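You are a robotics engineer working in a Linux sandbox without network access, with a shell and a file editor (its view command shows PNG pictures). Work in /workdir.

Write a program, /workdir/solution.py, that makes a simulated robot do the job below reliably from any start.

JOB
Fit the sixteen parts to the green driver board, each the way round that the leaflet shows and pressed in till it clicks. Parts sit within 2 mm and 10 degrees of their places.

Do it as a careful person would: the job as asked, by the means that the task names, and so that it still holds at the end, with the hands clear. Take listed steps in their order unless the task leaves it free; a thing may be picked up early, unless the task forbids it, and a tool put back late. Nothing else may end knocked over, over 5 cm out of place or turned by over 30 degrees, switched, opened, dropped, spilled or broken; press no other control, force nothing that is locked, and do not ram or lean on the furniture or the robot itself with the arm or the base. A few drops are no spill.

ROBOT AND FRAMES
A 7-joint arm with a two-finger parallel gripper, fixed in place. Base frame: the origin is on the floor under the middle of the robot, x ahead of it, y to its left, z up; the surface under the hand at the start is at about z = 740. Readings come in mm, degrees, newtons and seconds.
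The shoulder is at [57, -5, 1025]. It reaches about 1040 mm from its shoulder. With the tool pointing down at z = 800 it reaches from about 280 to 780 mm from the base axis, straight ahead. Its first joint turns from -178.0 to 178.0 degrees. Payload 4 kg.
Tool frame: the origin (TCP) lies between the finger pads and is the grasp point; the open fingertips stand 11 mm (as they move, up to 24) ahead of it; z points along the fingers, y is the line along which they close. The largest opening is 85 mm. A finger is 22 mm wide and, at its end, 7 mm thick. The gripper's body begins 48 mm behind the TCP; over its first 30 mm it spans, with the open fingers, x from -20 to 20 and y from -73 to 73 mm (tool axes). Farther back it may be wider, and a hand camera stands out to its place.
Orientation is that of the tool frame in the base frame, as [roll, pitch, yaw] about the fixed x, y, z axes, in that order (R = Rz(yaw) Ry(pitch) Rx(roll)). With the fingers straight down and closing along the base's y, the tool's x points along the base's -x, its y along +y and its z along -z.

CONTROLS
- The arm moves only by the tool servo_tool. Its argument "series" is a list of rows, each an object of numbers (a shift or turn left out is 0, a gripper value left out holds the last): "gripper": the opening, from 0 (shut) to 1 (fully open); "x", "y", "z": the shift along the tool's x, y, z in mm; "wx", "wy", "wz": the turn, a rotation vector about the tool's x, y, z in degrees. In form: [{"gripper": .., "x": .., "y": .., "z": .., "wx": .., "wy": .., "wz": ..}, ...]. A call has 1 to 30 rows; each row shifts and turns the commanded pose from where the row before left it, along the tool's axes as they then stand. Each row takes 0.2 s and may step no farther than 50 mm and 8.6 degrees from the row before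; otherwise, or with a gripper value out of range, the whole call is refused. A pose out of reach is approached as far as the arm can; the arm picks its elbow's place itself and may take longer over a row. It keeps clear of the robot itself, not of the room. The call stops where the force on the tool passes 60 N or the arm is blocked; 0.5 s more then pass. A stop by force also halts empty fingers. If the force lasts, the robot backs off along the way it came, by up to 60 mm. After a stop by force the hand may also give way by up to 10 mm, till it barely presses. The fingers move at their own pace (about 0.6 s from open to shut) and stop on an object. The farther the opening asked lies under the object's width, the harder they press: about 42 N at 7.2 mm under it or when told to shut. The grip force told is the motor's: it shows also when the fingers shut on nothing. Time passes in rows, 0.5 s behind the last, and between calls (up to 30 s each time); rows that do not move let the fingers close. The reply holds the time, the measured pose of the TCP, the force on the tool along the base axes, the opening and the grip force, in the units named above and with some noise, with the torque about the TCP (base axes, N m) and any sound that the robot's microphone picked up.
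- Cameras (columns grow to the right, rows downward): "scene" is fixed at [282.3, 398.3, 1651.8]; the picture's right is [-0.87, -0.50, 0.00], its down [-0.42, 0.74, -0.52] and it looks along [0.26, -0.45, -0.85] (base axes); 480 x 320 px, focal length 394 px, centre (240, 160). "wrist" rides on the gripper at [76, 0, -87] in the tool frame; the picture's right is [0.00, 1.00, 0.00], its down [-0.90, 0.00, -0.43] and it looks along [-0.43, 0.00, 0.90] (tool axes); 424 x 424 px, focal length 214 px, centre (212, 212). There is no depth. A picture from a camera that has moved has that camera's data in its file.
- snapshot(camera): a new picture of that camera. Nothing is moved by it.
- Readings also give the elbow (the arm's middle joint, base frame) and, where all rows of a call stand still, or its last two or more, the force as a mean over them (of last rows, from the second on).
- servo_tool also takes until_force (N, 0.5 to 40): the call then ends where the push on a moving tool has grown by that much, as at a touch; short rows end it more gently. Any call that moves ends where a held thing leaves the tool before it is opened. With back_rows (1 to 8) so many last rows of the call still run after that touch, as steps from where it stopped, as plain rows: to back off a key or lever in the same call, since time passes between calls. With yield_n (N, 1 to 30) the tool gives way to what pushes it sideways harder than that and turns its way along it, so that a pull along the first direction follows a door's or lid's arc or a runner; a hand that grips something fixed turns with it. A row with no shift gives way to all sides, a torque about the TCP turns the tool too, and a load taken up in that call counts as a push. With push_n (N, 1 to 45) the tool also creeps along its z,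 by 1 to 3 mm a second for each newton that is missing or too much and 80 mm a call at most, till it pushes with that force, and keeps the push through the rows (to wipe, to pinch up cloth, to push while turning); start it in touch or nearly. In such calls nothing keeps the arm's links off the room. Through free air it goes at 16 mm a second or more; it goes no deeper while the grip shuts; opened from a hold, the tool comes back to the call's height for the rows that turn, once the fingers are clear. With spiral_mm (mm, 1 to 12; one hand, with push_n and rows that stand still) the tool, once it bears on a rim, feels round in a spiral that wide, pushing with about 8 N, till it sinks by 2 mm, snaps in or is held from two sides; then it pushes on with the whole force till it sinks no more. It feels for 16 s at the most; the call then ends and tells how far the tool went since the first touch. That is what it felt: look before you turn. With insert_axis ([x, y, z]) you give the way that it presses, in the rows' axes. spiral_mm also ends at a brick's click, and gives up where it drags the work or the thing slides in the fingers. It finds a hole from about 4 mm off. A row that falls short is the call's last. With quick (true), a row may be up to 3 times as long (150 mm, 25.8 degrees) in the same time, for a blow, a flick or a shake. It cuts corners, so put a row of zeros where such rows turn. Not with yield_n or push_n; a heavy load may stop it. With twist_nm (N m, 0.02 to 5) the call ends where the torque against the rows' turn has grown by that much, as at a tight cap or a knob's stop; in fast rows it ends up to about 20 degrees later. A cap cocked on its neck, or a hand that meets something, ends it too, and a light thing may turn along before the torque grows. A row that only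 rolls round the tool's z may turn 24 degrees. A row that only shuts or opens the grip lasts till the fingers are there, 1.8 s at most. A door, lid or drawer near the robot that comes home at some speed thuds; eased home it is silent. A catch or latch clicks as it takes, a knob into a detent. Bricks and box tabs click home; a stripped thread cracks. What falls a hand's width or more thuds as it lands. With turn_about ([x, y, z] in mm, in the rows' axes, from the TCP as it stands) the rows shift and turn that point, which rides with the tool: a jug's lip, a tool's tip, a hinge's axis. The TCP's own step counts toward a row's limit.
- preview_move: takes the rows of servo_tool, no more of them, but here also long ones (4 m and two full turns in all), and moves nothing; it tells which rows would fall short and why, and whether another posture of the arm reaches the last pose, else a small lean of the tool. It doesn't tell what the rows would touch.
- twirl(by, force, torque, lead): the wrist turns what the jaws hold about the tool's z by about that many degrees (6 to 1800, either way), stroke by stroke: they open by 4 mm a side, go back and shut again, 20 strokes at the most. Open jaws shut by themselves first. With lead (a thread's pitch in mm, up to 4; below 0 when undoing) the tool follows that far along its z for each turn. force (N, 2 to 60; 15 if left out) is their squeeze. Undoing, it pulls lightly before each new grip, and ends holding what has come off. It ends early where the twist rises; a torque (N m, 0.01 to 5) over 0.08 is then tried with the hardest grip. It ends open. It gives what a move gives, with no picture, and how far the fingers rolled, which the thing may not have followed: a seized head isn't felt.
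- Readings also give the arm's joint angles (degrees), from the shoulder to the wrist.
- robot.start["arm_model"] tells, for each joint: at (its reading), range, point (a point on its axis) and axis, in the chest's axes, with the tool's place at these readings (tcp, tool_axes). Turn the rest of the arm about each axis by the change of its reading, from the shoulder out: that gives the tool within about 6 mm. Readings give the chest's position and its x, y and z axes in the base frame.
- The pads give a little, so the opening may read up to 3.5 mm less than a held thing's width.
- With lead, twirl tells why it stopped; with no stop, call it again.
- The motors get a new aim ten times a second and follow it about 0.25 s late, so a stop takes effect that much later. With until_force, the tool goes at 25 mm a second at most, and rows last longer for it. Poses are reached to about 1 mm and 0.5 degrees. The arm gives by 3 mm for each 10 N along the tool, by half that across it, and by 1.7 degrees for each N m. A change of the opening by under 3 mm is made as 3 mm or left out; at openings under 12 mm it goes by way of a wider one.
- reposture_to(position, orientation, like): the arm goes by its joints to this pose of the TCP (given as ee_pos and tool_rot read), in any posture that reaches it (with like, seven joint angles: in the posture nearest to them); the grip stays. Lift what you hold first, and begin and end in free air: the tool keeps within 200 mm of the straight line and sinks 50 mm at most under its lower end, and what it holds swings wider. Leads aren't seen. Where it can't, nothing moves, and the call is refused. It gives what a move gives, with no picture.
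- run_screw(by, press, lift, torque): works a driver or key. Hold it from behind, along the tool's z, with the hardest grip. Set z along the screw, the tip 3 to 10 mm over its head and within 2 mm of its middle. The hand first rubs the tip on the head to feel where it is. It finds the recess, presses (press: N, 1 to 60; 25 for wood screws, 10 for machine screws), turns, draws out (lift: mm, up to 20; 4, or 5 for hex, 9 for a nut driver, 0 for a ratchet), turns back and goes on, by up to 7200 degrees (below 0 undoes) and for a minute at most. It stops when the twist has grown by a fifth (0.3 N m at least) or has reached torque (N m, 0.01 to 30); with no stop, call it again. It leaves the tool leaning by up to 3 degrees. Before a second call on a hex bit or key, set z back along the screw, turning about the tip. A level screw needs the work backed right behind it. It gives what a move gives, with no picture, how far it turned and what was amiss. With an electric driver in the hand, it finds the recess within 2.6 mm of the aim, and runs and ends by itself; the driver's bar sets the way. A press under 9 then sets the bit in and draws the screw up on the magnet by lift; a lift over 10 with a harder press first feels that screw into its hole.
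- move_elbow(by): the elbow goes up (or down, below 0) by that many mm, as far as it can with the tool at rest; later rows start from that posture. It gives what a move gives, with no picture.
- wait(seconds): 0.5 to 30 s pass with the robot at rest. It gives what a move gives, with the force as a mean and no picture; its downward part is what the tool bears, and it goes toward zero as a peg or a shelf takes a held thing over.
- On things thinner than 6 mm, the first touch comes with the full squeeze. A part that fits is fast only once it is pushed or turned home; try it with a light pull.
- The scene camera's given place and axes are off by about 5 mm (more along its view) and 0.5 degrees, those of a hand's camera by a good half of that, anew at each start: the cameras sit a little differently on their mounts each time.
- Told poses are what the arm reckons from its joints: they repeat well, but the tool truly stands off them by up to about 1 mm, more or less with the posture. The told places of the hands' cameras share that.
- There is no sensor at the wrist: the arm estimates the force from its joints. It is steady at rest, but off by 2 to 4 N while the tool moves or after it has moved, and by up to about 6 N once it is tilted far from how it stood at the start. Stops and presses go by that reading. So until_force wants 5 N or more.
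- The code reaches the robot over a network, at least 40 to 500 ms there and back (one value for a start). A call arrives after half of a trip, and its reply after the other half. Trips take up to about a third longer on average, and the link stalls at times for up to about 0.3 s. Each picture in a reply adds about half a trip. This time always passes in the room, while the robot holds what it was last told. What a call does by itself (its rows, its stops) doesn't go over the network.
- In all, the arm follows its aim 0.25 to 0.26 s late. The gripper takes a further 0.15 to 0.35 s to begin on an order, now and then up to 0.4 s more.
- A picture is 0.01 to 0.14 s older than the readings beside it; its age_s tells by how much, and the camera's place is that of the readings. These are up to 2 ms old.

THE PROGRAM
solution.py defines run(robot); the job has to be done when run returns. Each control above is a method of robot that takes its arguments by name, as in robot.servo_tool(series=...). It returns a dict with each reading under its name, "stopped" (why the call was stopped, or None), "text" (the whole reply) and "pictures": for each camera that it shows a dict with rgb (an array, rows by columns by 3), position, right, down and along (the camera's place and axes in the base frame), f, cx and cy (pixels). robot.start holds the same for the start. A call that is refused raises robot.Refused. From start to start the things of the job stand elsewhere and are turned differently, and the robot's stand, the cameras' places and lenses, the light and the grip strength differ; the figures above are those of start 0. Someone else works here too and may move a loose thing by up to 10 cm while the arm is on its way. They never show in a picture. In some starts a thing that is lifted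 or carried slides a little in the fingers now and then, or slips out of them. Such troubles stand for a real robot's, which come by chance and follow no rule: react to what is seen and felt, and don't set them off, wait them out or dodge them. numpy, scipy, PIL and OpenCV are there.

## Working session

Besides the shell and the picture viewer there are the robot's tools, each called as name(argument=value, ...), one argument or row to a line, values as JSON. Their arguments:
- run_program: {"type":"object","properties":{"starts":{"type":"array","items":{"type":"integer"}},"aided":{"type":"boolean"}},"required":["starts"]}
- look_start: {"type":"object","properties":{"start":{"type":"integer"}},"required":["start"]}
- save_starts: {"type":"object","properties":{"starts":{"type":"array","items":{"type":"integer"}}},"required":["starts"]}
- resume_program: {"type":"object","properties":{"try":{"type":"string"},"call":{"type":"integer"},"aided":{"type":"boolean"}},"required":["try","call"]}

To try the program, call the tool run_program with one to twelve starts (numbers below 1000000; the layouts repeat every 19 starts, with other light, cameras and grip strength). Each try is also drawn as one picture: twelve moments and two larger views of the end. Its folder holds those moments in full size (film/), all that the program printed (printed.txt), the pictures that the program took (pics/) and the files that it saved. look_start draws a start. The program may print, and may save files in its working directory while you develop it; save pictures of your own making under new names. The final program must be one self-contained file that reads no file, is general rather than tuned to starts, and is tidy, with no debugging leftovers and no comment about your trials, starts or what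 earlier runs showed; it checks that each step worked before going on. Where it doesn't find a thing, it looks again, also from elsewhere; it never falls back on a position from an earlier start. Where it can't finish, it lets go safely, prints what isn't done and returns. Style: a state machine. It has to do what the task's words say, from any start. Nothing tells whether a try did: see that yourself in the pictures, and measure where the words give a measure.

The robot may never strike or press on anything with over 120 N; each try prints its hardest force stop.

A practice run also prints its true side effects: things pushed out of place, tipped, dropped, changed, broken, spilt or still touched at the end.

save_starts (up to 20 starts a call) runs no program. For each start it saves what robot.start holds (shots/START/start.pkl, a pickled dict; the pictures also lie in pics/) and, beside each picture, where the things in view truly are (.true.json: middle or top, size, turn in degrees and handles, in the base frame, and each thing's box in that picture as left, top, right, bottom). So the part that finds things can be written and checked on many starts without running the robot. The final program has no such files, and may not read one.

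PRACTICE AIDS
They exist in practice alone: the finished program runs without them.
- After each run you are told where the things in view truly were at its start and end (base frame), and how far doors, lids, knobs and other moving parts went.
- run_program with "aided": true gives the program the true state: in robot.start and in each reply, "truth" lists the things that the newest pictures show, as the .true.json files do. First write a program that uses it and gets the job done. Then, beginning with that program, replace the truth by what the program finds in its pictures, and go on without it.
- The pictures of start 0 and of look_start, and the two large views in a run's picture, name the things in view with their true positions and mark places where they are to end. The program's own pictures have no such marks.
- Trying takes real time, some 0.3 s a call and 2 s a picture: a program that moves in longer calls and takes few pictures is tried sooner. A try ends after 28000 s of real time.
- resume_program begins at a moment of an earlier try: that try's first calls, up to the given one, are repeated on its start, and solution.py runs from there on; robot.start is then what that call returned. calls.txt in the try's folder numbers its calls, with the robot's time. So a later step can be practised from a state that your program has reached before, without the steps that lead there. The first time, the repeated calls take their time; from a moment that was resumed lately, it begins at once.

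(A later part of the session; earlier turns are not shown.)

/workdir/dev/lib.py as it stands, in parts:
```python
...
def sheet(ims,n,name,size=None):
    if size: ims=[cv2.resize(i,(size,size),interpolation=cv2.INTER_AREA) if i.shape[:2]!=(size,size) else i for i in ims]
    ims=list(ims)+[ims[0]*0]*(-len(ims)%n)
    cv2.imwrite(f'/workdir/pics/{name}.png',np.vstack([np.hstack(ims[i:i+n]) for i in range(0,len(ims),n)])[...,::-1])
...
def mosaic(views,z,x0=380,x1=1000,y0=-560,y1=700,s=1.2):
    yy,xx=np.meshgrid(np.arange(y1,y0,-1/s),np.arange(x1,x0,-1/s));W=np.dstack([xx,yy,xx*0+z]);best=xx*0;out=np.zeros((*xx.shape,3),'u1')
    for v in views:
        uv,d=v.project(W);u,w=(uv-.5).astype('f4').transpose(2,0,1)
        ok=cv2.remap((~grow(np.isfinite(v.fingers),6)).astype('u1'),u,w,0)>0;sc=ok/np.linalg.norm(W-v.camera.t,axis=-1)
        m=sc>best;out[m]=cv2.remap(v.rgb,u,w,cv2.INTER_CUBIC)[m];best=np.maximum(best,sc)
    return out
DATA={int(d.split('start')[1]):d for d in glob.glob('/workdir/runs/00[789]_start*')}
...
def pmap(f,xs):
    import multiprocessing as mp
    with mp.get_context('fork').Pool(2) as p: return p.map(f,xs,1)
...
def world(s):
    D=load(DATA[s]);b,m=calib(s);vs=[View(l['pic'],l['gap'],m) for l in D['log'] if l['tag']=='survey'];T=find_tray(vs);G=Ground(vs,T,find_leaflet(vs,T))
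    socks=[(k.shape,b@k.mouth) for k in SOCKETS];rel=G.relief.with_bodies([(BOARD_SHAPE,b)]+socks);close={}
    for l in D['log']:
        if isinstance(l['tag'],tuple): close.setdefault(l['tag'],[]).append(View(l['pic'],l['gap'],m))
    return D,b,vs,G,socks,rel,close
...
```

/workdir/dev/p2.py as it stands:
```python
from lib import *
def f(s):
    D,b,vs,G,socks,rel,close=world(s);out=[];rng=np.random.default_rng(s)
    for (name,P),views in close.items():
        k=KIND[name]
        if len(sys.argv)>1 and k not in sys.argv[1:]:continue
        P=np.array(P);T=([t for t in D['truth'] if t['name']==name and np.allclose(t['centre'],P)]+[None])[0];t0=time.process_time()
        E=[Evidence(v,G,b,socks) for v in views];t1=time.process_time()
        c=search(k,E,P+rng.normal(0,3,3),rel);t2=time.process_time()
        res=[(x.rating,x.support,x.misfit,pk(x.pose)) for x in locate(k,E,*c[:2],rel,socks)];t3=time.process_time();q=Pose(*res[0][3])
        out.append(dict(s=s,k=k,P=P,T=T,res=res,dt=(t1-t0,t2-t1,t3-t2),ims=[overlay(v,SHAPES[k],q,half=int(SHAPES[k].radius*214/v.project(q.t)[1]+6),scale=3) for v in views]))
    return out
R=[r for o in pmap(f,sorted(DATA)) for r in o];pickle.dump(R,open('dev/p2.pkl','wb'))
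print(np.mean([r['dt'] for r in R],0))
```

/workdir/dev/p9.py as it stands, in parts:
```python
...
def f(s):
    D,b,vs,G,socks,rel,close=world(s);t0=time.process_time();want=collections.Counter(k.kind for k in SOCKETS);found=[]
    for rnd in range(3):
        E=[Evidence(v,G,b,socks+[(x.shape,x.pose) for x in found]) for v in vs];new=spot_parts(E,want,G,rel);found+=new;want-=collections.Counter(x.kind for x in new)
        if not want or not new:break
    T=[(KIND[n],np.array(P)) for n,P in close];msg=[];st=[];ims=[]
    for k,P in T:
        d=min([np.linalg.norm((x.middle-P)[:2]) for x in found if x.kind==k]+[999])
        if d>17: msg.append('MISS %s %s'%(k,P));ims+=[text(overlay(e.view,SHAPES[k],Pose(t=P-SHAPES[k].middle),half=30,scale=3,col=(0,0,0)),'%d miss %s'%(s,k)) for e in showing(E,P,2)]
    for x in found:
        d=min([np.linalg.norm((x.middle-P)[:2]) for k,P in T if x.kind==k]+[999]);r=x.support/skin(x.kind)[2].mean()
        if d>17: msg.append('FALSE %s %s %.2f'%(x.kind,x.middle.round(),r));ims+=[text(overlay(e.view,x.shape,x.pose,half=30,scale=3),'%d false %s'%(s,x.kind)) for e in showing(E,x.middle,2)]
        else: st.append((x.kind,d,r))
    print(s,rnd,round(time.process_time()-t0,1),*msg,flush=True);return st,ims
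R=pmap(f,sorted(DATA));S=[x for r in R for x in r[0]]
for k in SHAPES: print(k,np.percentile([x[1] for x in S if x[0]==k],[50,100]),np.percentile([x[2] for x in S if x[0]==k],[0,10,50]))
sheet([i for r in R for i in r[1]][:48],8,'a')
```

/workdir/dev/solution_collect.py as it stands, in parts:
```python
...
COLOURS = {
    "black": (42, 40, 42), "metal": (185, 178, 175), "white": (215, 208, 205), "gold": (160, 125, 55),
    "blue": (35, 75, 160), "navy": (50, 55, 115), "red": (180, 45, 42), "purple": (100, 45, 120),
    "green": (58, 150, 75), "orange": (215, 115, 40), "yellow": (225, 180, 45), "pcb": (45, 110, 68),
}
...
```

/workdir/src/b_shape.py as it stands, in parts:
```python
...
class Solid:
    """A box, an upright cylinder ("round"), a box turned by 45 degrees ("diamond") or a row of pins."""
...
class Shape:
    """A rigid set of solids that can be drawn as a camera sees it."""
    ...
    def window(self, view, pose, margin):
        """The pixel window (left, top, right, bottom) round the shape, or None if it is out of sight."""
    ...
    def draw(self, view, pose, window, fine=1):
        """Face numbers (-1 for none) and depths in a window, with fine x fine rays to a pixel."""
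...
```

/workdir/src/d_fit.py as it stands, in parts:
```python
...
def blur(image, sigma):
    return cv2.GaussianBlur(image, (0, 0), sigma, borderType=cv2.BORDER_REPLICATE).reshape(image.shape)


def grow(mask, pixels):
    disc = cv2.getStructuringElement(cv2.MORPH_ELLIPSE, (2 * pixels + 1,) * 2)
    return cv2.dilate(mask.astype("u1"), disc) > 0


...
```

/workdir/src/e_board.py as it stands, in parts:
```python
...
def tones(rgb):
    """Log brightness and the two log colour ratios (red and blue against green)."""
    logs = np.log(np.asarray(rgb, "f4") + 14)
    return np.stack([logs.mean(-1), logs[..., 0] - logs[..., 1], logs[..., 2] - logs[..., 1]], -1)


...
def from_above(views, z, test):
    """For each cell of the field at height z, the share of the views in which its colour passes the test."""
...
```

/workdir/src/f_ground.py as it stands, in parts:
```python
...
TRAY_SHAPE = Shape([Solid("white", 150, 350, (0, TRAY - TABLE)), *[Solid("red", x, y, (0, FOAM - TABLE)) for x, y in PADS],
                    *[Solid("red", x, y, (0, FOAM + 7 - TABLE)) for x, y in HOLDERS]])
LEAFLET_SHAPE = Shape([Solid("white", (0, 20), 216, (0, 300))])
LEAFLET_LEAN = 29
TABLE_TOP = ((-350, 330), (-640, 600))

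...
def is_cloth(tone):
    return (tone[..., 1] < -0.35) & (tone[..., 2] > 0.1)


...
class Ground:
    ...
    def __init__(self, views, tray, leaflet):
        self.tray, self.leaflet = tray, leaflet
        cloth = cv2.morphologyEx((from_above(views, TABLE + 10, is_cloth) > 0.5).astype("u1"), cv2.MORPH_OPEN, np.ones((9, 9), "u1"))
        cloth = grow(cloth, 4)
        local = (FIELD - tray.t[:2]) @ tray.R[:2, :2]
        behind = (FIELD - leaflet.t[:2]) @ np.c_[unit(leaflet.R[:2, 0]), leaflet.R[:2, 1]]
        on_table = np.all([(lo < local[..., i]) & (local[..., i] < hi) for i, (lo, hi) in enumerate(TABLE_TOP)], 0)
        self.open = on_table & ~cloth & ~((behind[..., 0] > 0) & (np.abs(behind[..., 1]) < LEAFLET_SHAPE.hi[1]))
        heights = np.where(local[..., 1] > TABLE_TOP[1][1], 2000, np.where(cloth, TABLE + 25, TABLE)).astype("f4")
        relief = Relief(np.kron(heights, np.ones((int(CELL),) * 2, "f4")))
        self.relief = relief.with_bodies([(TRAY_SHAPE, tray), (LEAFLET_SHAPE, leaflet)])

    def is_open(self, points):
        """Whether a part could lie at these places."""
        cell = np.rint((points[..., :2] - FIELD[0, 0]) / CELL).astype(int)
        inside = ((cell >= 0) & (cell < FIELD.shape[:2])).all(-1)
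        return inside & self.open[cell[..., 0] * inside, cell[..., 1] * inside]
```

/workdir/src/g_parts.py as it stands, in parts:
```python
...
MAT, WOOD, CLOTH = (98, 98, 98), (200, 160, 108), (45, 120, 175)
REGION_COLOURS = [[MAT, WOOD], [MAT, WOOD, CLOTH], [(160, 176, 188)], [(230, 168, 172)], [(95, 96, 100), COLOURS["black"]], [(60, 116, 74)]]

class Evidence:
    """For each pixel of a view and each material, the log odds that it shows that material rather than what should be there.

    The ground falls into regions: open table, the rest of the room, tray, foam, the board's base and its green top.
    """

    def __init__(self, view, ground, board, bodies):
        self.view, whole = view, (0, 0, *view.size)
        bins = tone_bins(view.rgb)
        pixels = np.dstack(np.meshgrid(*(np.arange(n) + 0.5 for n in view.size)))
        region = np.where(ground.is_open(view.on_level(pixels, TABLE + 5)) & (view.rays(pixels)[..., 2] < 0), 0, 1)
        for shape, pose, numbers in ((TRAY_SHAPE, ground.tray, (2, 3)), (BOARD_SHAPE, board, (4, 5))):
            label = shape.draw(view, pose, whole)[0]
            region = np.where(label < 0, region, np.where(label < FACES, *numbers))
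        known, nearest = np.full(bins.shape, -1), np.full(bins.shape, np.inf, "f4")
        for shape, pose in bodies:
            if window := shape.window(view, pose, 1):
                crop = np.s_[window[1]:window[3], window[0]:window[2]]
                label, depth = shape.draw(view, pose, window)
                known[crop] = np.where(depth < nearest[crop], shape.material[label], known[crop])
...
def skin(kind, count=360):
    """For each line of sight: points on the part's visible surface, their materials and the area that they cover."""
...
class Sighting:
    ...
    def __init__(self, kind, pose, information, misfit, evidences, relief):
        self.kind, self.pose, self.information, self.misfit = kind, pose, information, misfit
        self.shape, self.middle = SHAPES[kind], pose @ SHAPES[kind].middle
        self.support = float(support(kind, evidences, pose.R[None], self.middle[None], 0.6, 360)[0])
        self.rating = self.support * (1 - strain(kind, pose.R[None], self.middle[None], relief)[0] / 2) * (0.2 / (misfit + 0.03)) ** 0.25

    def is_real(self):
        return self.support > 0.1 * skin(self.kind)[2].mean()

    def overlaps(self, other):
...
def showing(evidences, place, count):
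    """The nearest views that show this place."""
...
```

```bash
cd /workdir && cat > dev/g3.py <<'E'
from lib import *
ims=[]
for s in (20,23,27,33):
    D,b,vs,G,socks,rel,close=world(s)
    m=mosaic(vs,745,x0=300,x1=1000,y0=-680,y1=700,s=.7)
    yy,xx=np.meshgrid(np.arange(700,-680,-1/.7),np.arange(1000,300,-1/.7));o=G.is_open(np.dstack([xx,yy]))
    e=o&~cv2.erode(o.astype('u1'),np.ones((3,3),'u1')).astype(bool);m[e]=(255,0,0);ims.append(m)
sheet(ims,2,'a')
E
python3 dev/g3.py
```

```text
(no output)
```

View /workdir/pics/a.png

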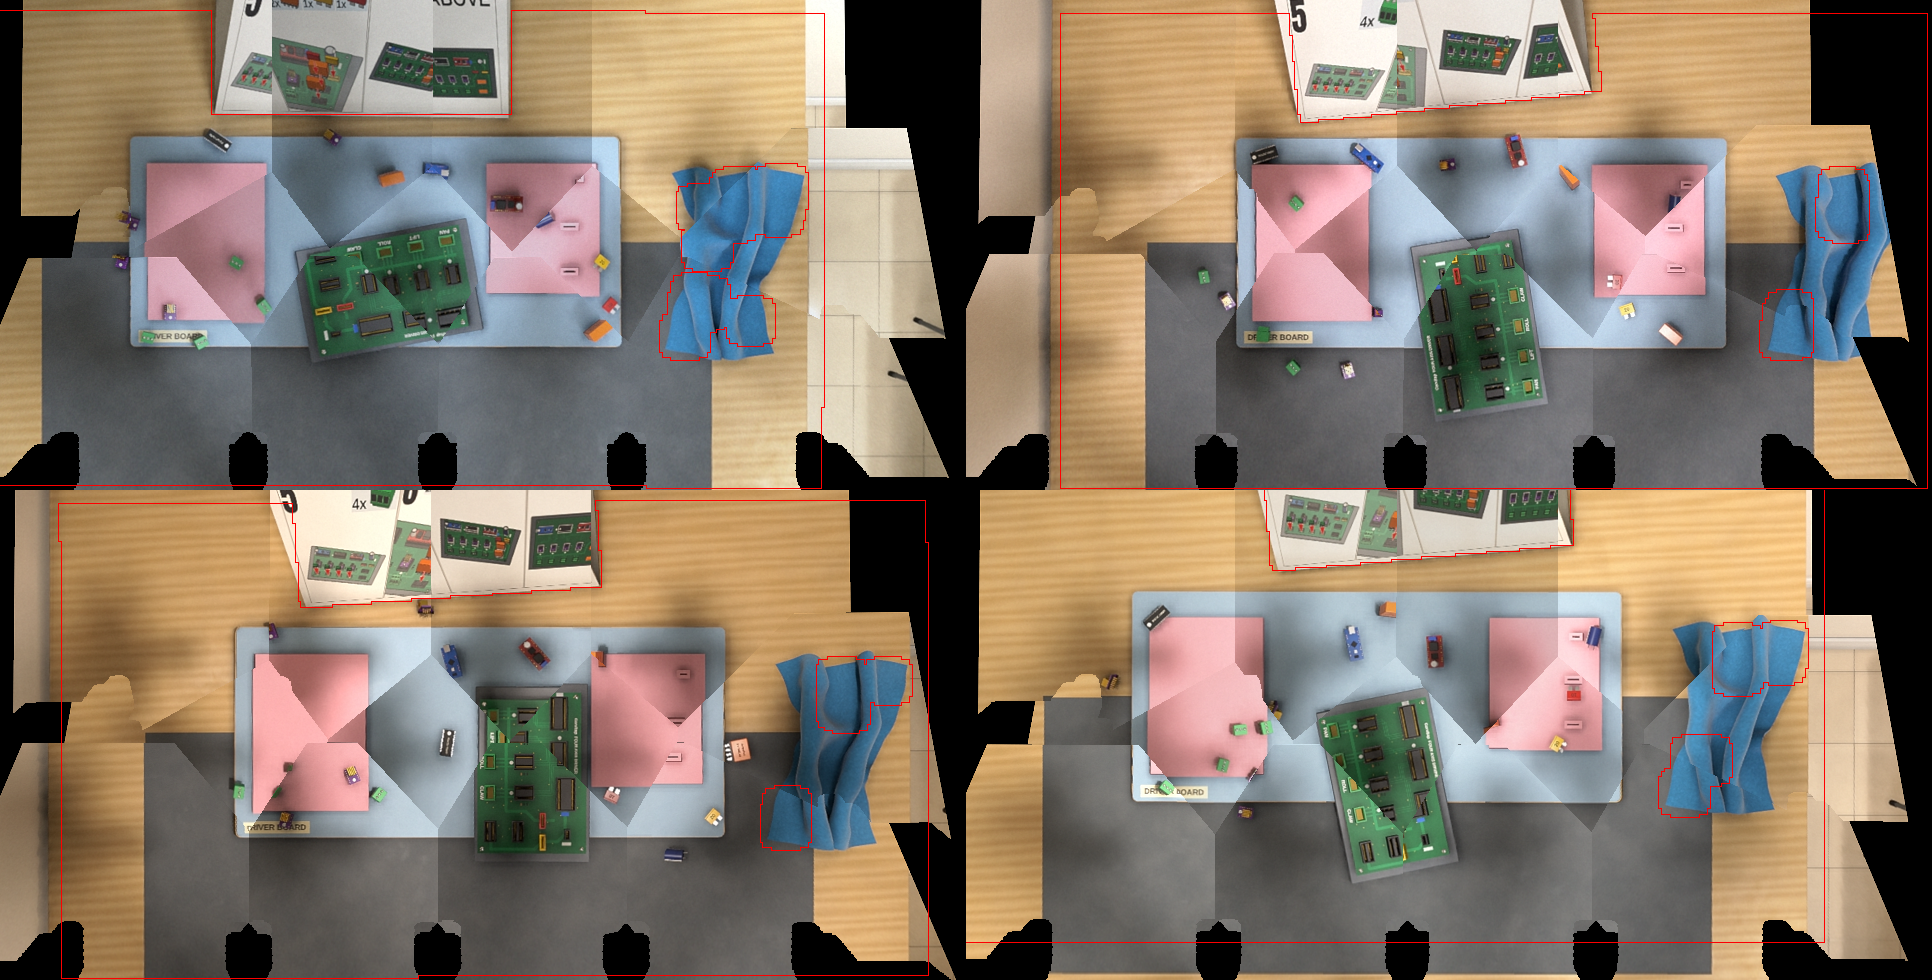

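```bash
cd /workdir && python3 - <<'E'
import re
p='src/f_ground.py';s=open(p).read()
s=s.replace("return (tone[..., 1] < -0.35) & (tone[..., 2] > 0.1)","return (tone[..., 1] - tone[..., 2] < -0.36) & (tone[..., 2] > 0)")
s=s.replace("""        cloth = cv2.morphologyEx((from_above(views, TABLE + 10, is_cloth) > 0.5).astype("u1"), cv2.MORPH_OPEN, np.ones((9, 9), "u1"))
        cloth = grow(cloth, 4)
        local = (FIELD - tray.t[:2]) @ tray.R[:2, :2]
""","""        local = (FIELD - tray.t[:2]) @ tray.R[:2, :2]
        cloth = (from_above(views, TABLE + 8, is_cloth) > 0.4) & (np.abs(local) > TRAY_SHAPE.hi[:2] + 12).any(2)
        cloth = cv2.morphologyEx(cloth.astype("u1"), cv2.MORPH_OPEN, np.ones((7, 7), "u1"))
        cloth = grow(cv2.morphologyEx(cloth, cv2.MORPH_CLOSE, np.ones((9, 9), "u1")), 3)
""")
open(p,'w').write(s)
E
cat > dev/g3.py <<'E'
from lib import *
def f(s):
    D,b,vs,G,socks,rel,close=world(s)
    m=mosaic(vs,745,x0=400,x1=900,y0=-680,y1=-180,s=.55)
    yy,xx=np.meshgrid(np.arange(-180,-680,-1/.55),np.arange(900,400,-1/.55));o=G.is_open(np.dstack([xx,yy]))
    e=o&~cv2.erode(o.astype('u1'),np.ones((3,3),'u1')).astype(bool);m[e]=(255,0,0);return m
sheet(pmap(f,sorted(DATA)),5,'a')
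E
python3 dev/g3.py
```

```text
(no output)
```

View /workdir/pics/a.png

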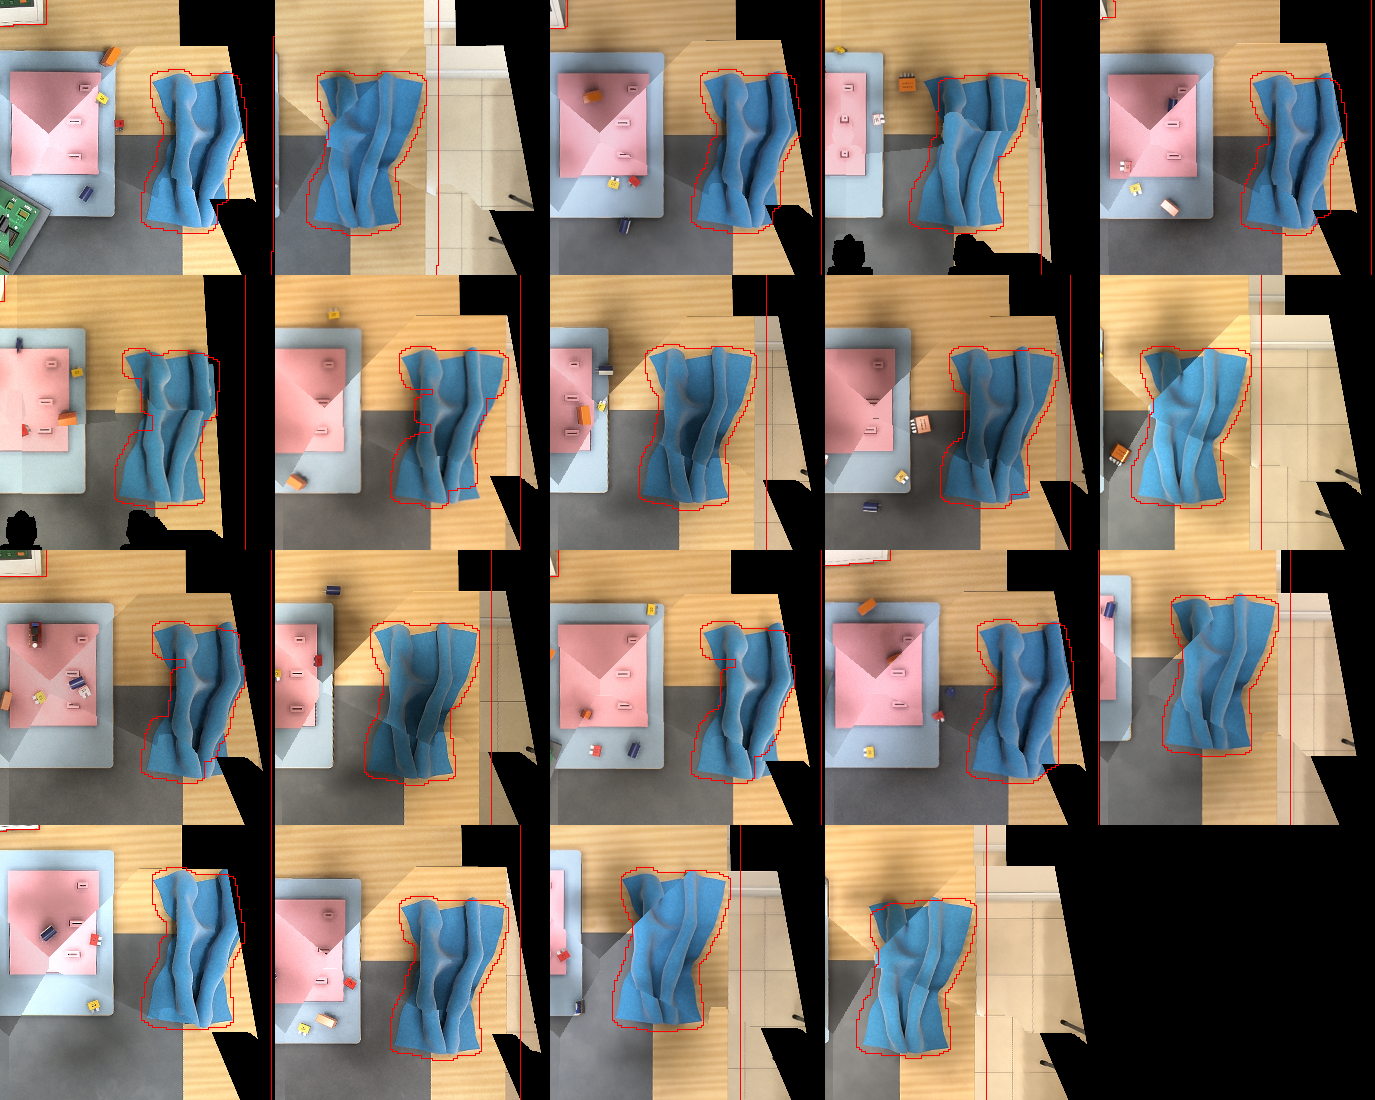

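```bash
cd /workdir && python3 - <<'E'
p='src/f_ground.py';s=open(p).read()
s=s.replace("""        cloth = grow(cv2.morphologyEx(cloth, cv2.MORPH_CLOSE, np.ones((9, 9), "u1")), 3)
""","""        for outline in cv2.findContours(grow(cloth, 3).astype("u1"), cv2.RETR_EXTERNAL, cv2.CHAIN_APPROX_SIMPLE)[0]:
            cv2.fillConvexPoly(cloth, cv2.convexHull(outline), 1)
        cloth = cloth > 0
""")
s=s.replace("LEAFLET_SHAPE =","LABEL_SHAPE = Shape([Solid(\"white\", (-144, -124), (239, 339), (0, TRAY - TABLE))])\nLEAFLET_SHAPE =")
s=s.replace("TABLE_TOP = ((-350, 330), (-640, 600))","TABLE_TOP = ((-350, 330), (-620, 600))")
open(p,'w').write(s)
p='src/g_parts.py';s=open(p).read()
s=s.replace("""REGION_COLOURS = [[MAT, WOOD], [MAT, WOOD, CLOTH], [(160, 176, 188)], [(230, 168, 172)], [(95, 96, 100), COLOURS["black"]], [(60, 116, 74)]]""",
"""REGION_COLOURS = [[MAT, WOOD], [MAT, WOOD, CLOTH], [(160, 176, 188)], [(230, 168, 172)], [(95, 96, 100), COLOURS["black"]], [(60, 116, 74)],
                  [(200, 190, 160), (120, 114, 98), (70, 68, 62)]]""")
s=s.replace("((TRAY_SHAPE, ground.tray, (2, 3)), (BOARD_SHAPE, board, (4, 5)))","((TRAY_SHAPE, ground.tray, (2, 3)), (LABEL_SHAPE, ground.tray, (6, 6)), (BOARD_SHAPE, board, (4, 5)))")
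s=s.replace("open table, the rest of the room, tray, foam, the board's base and its green top.","open table, the rest of the room, tray, foam, the board's base, its green top and the label.")
s=s.replace("""    def is_real(self):
        return self.support > 0.1 * skin(self.kind)[2].mean()
""","""    def stands_out(self, views):
        \"\"\"The share of the part's pixels whose colours are rare in its surroundings.\"\"\"
        shares = [0.0]
        for view in views:
            if window := self.shape.window(view, self.pose, 9):
                crop = np.s_[window[1]:window[3], window[0]:window[2]]
                body, clear = self.shape.draw(view, self.pose, window)[0] >= 0, np.isinf(view.fingers[crop])
                tone = tones(blur(view.rgb[crop], 0.7)) / np.float32([0.14, 0.07, 0.07])
                inner, outer = (tone[mask & clear][::3] for mask in (body, grow(body, 8) & ~grow(body, 3)))
                if min(len(inner), len(outer)) > 10:
                    shares.append(((spatial.distance.cdist(inner, outer) < 1).mean(1) < 0.04).mean())
        return sum(shares) / max(len(shares) - 1, 1)

    def is_real(self):
        return self.support > 0.1 * skin(self.kind)[2].mean()
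""")
open(p,'w').write(s)
p='dev/p9.py';s=open(p).read()
s=s.replace("r=x.support/skin(x.kind)[2].mean()","r=x.support/skin(x.kind)[2].mean();so=x.stands_out([e.view for e in showing(E,x.middle,3)])")
s=s.replace("'FALSE %s %s %.2f'%(x.kind,x.middle.round(),r)","'FALSE %s %s %.2f so%.2f'%(x.kind,x.middle.round(),r,so)").replace("st.append((x.kind,d,r))","st.append((x.kind,d,r,so))")
s=s.replace("[0,10,50]))","[0,10,50]),np.percentile([x[3] for x in S if x[0]==k],[0,10,50]))")
open(p,'w').write(s)
E
time python3 dev/p9.py
```

```text
20 0 3.8
19 1 5.0
22 0 1.9
21 1 3.5
24 0 1.9
23 1 3.6 FALSE plug [717. 228. 767.] 1.35 so0.98
25 1 3.0
26 0 2.0
27 0 2.1
28 1 3.3 MISS driver [516. 462. 759.] FALSE driver [799. 543. 751.] 0.59 so0.93
29 0 2.0
30 0 2.1 MISS chip [696. 295. 760.] FALSE chip [500. -39. 758.] 1.61 so0.21
31 0 2.1
32 1 3.4
33 0 2.0
35 1 3.5
34 1 3.7
36 0 2.0
37 1 3.1
controller [1.42 4.11] [1.04 1.49 1.84] [0.89 0.96 0.98]
chip [1.35 3.01] [1.15 1.4  1.74] [0.8  0.87 0.96]
capacitor [0.89 6.01] [0.8  1.02 1.38] [0.73 0.91 0.96]
power module [1.04 2.28] [1.15 1.36 1.58] [0.96 0.97 0.99]
driver [0.98 7.83] [0.19 0.48 0.88] [0.74 0.96 0.98]
plug [1.53 5.83] [1.08 1.26 1.51] [0.55 0.93 0.99]
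relay [ 1.05 12.21] [0.51 1.18 1.61] [0.75 0.97 0.99]
yellow fuse [ 4.86 13.08] [1.58 2.11 2.35] [0.79 0.93 0.98]
red fuse [1.39 6.41] [0.57 1.26 2.21] [0.54 0.82 0.94]
real	0m38.316s
user	1m12.167s
sys	0m1.812s
```

```bash
cd /workdir && python3 - <<'E'
p='src/g_parts.py';s=open(p).read()
s=s.replace("""    def is_real(self):
        return self.support > 0.1 * skin(self.kind)[2].mean()
""","""    def is_real(self):
        return self.support > 0.1 * skin(self.kind)[2].mean() and self.stands_out() > 0.42
""")
s=s.replace("def stands_out(self, views):","def stands_out(self):").replace("""        shares = [0.0]
        for view in views:""","""        shares = [0.0]
        for view in self.views:""")
s=s.replace("        self.shape, self.middle = SHAPES[kind], pose @ SHAPES[kind].middle\n","        self.shape, self.middle, self.views = SHAPES[kind], pose @ SHAPES[kind].middle, [e.view for e in evidences]\n")
open(p,'w').write(s)
p='dev/p9.py';s=open(p).read()
s=s.replace("x.stands_out([e.view for e in showing(E,x.middle,3)])","x.stands_out()")
open(p,'w').write(s)
E
python3 dev/p9.py | grep -E "MISS|FALSE"; python3 dev/p2.py; cp pics/a.png pics/b.png; python3 dev/p3.py
```

```text
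23 1 3.4 FALSE plug [717. 228. 767.] 1.35 so0.98
28 2 5.2 MISS driver [516. 462. 759.] FALSE driver [795. 538. 754.] 0.59 so0.86
30 0 2.0 MISS chip [696. 295. 760.] FALSE chip [635.  57. 789.] 0.84 so1.00
[0.23 0.07 0.2 ]
19 power module [11.42  9.43  8.28] tilt 92 0 113 [[-1024.46, -1255.58, 0.32], [-1115.66, -1267.61, 0.21], [-1123.58, -1279.86, 0.25]]
21 driver [41.66  8.05  2.94] tilt 172 0 -44 [[-209.54, -282.23, 0.53], [-216.65, -331.31, 0.91], [-231.15, -337.52, 0.68]]
24 power module [-2.4  -0.74 -4.32] tilt 2 0 0 [[1066.48, 1352.07, 0.4]]
24 chip [-1.25 -1.5  -3.56] tilt 2 0 0 [[835.3, 910.82, 0.24], [711.94, 893.38, 0.44], [609.37, 832.75, 0.65]]
25 power module [13.71  2.31 10.18] tilt 104 0 144 [[-913.85, -1047.67, 0.26], [-971.83, -1057.07, 0.2], [-1032.36, -1108.25, 0.17]]
28 plug [ 0.43 -0.55  0.16] tilt 2 0 -180 [[618.17, 621.76, 0.17], [572.3, 684.07, 0.32], [529.69, 616.05, 0.3]]
28 chip [-1.03  2.01 -8.9 ] tilt 9 0 1 [[780.86, 1010.47, 0.37], [775.39, 987.02, 0.44], [767.96, 968.97, 0.44]]
30 plug [5.75 1.94 2.86] tilt 13 0 -131 [[-684.83, -615.93, 0.07], [-713.27, -612.62, 0.05], [-754.27, -633.72, 0.06]]
32 controller [-0.18 -0.44  0.16] tilt 6 0 0 [[815.11, 986.11, 0.37]]
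32 plug [ -2.48 -21.61   6.91] tilt 89 0 85 [[915.98, 833.68, 0.11], [819.8, 827.22, 0.17], [747.49, 810.69, 0.24]]
34 driver [-1.85 -1.    3.5 ] tilt 95 107 0 [[228.62, 275.75, 0.3], [142.17, 185.88, 0.43], [125.6, 150.37, 0.37]]
red fu 19 sd [0.68 0.56 0.62 1.24 0.  ] z 0.4 score [402. 621.] gain 20.0 mis [0.14 0.26] margin [0.13 0.24 1.  ]
relay 38 sd [0.69 0.55 0.73 0.64 0.42] z -0.4 score [1136. 1416.] gain 31.0 mis [0.15 0.26] margin [0.25 1.   1.  ]
capaci 19 sd [0.77 0.61 0.49 1.04 0.  ] z 0.0 score [446. 672.] gain 11.0 mis [0.15 0.23] margin [0.   0.05 0.12]
contro 18 sd [0.54 0.64 0.57 0.65 0.29] z -0.2 score [ 752. 1100.] gain -105.0 mis [0.26 0.46] margin [0.48 1.   1.  ]
driver 73 sd [0.52 0.59 0.74 0.78 0.7 ] z 0.2 score [162. 360.] gain -32.0 mis [0.25 0.46] margin [0.2 1.  1. ]
plug 72 sd [0.54 0.67 0.66 0.81 0.68] z 0.2 score [533. 665.] gain 38.0 mis [0.13 0.34] margin [0.04 0.08 0.17]
chip 17 sd [0.65 0.76 0.73 1.81 0.4 ] z 0.3 score [561. 805.] gain -47.0 mis [0.21 0.47] margin [0.01 0.09 0.17]
power  16 sd [0.59 0.5  0.61 0.95 0.35] z -0.2 score [ 979. 1257.] gain -90.0 mis [0.24 0.44] margin [1. 1. 1.]
yellow 2 sd [0.41 0.34 0.69 2.06 0.  ] z -0.8 score [485. 492.] gain -40.0 mis [0.24 0.29] margin [0.25 0.25 0.25]
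```

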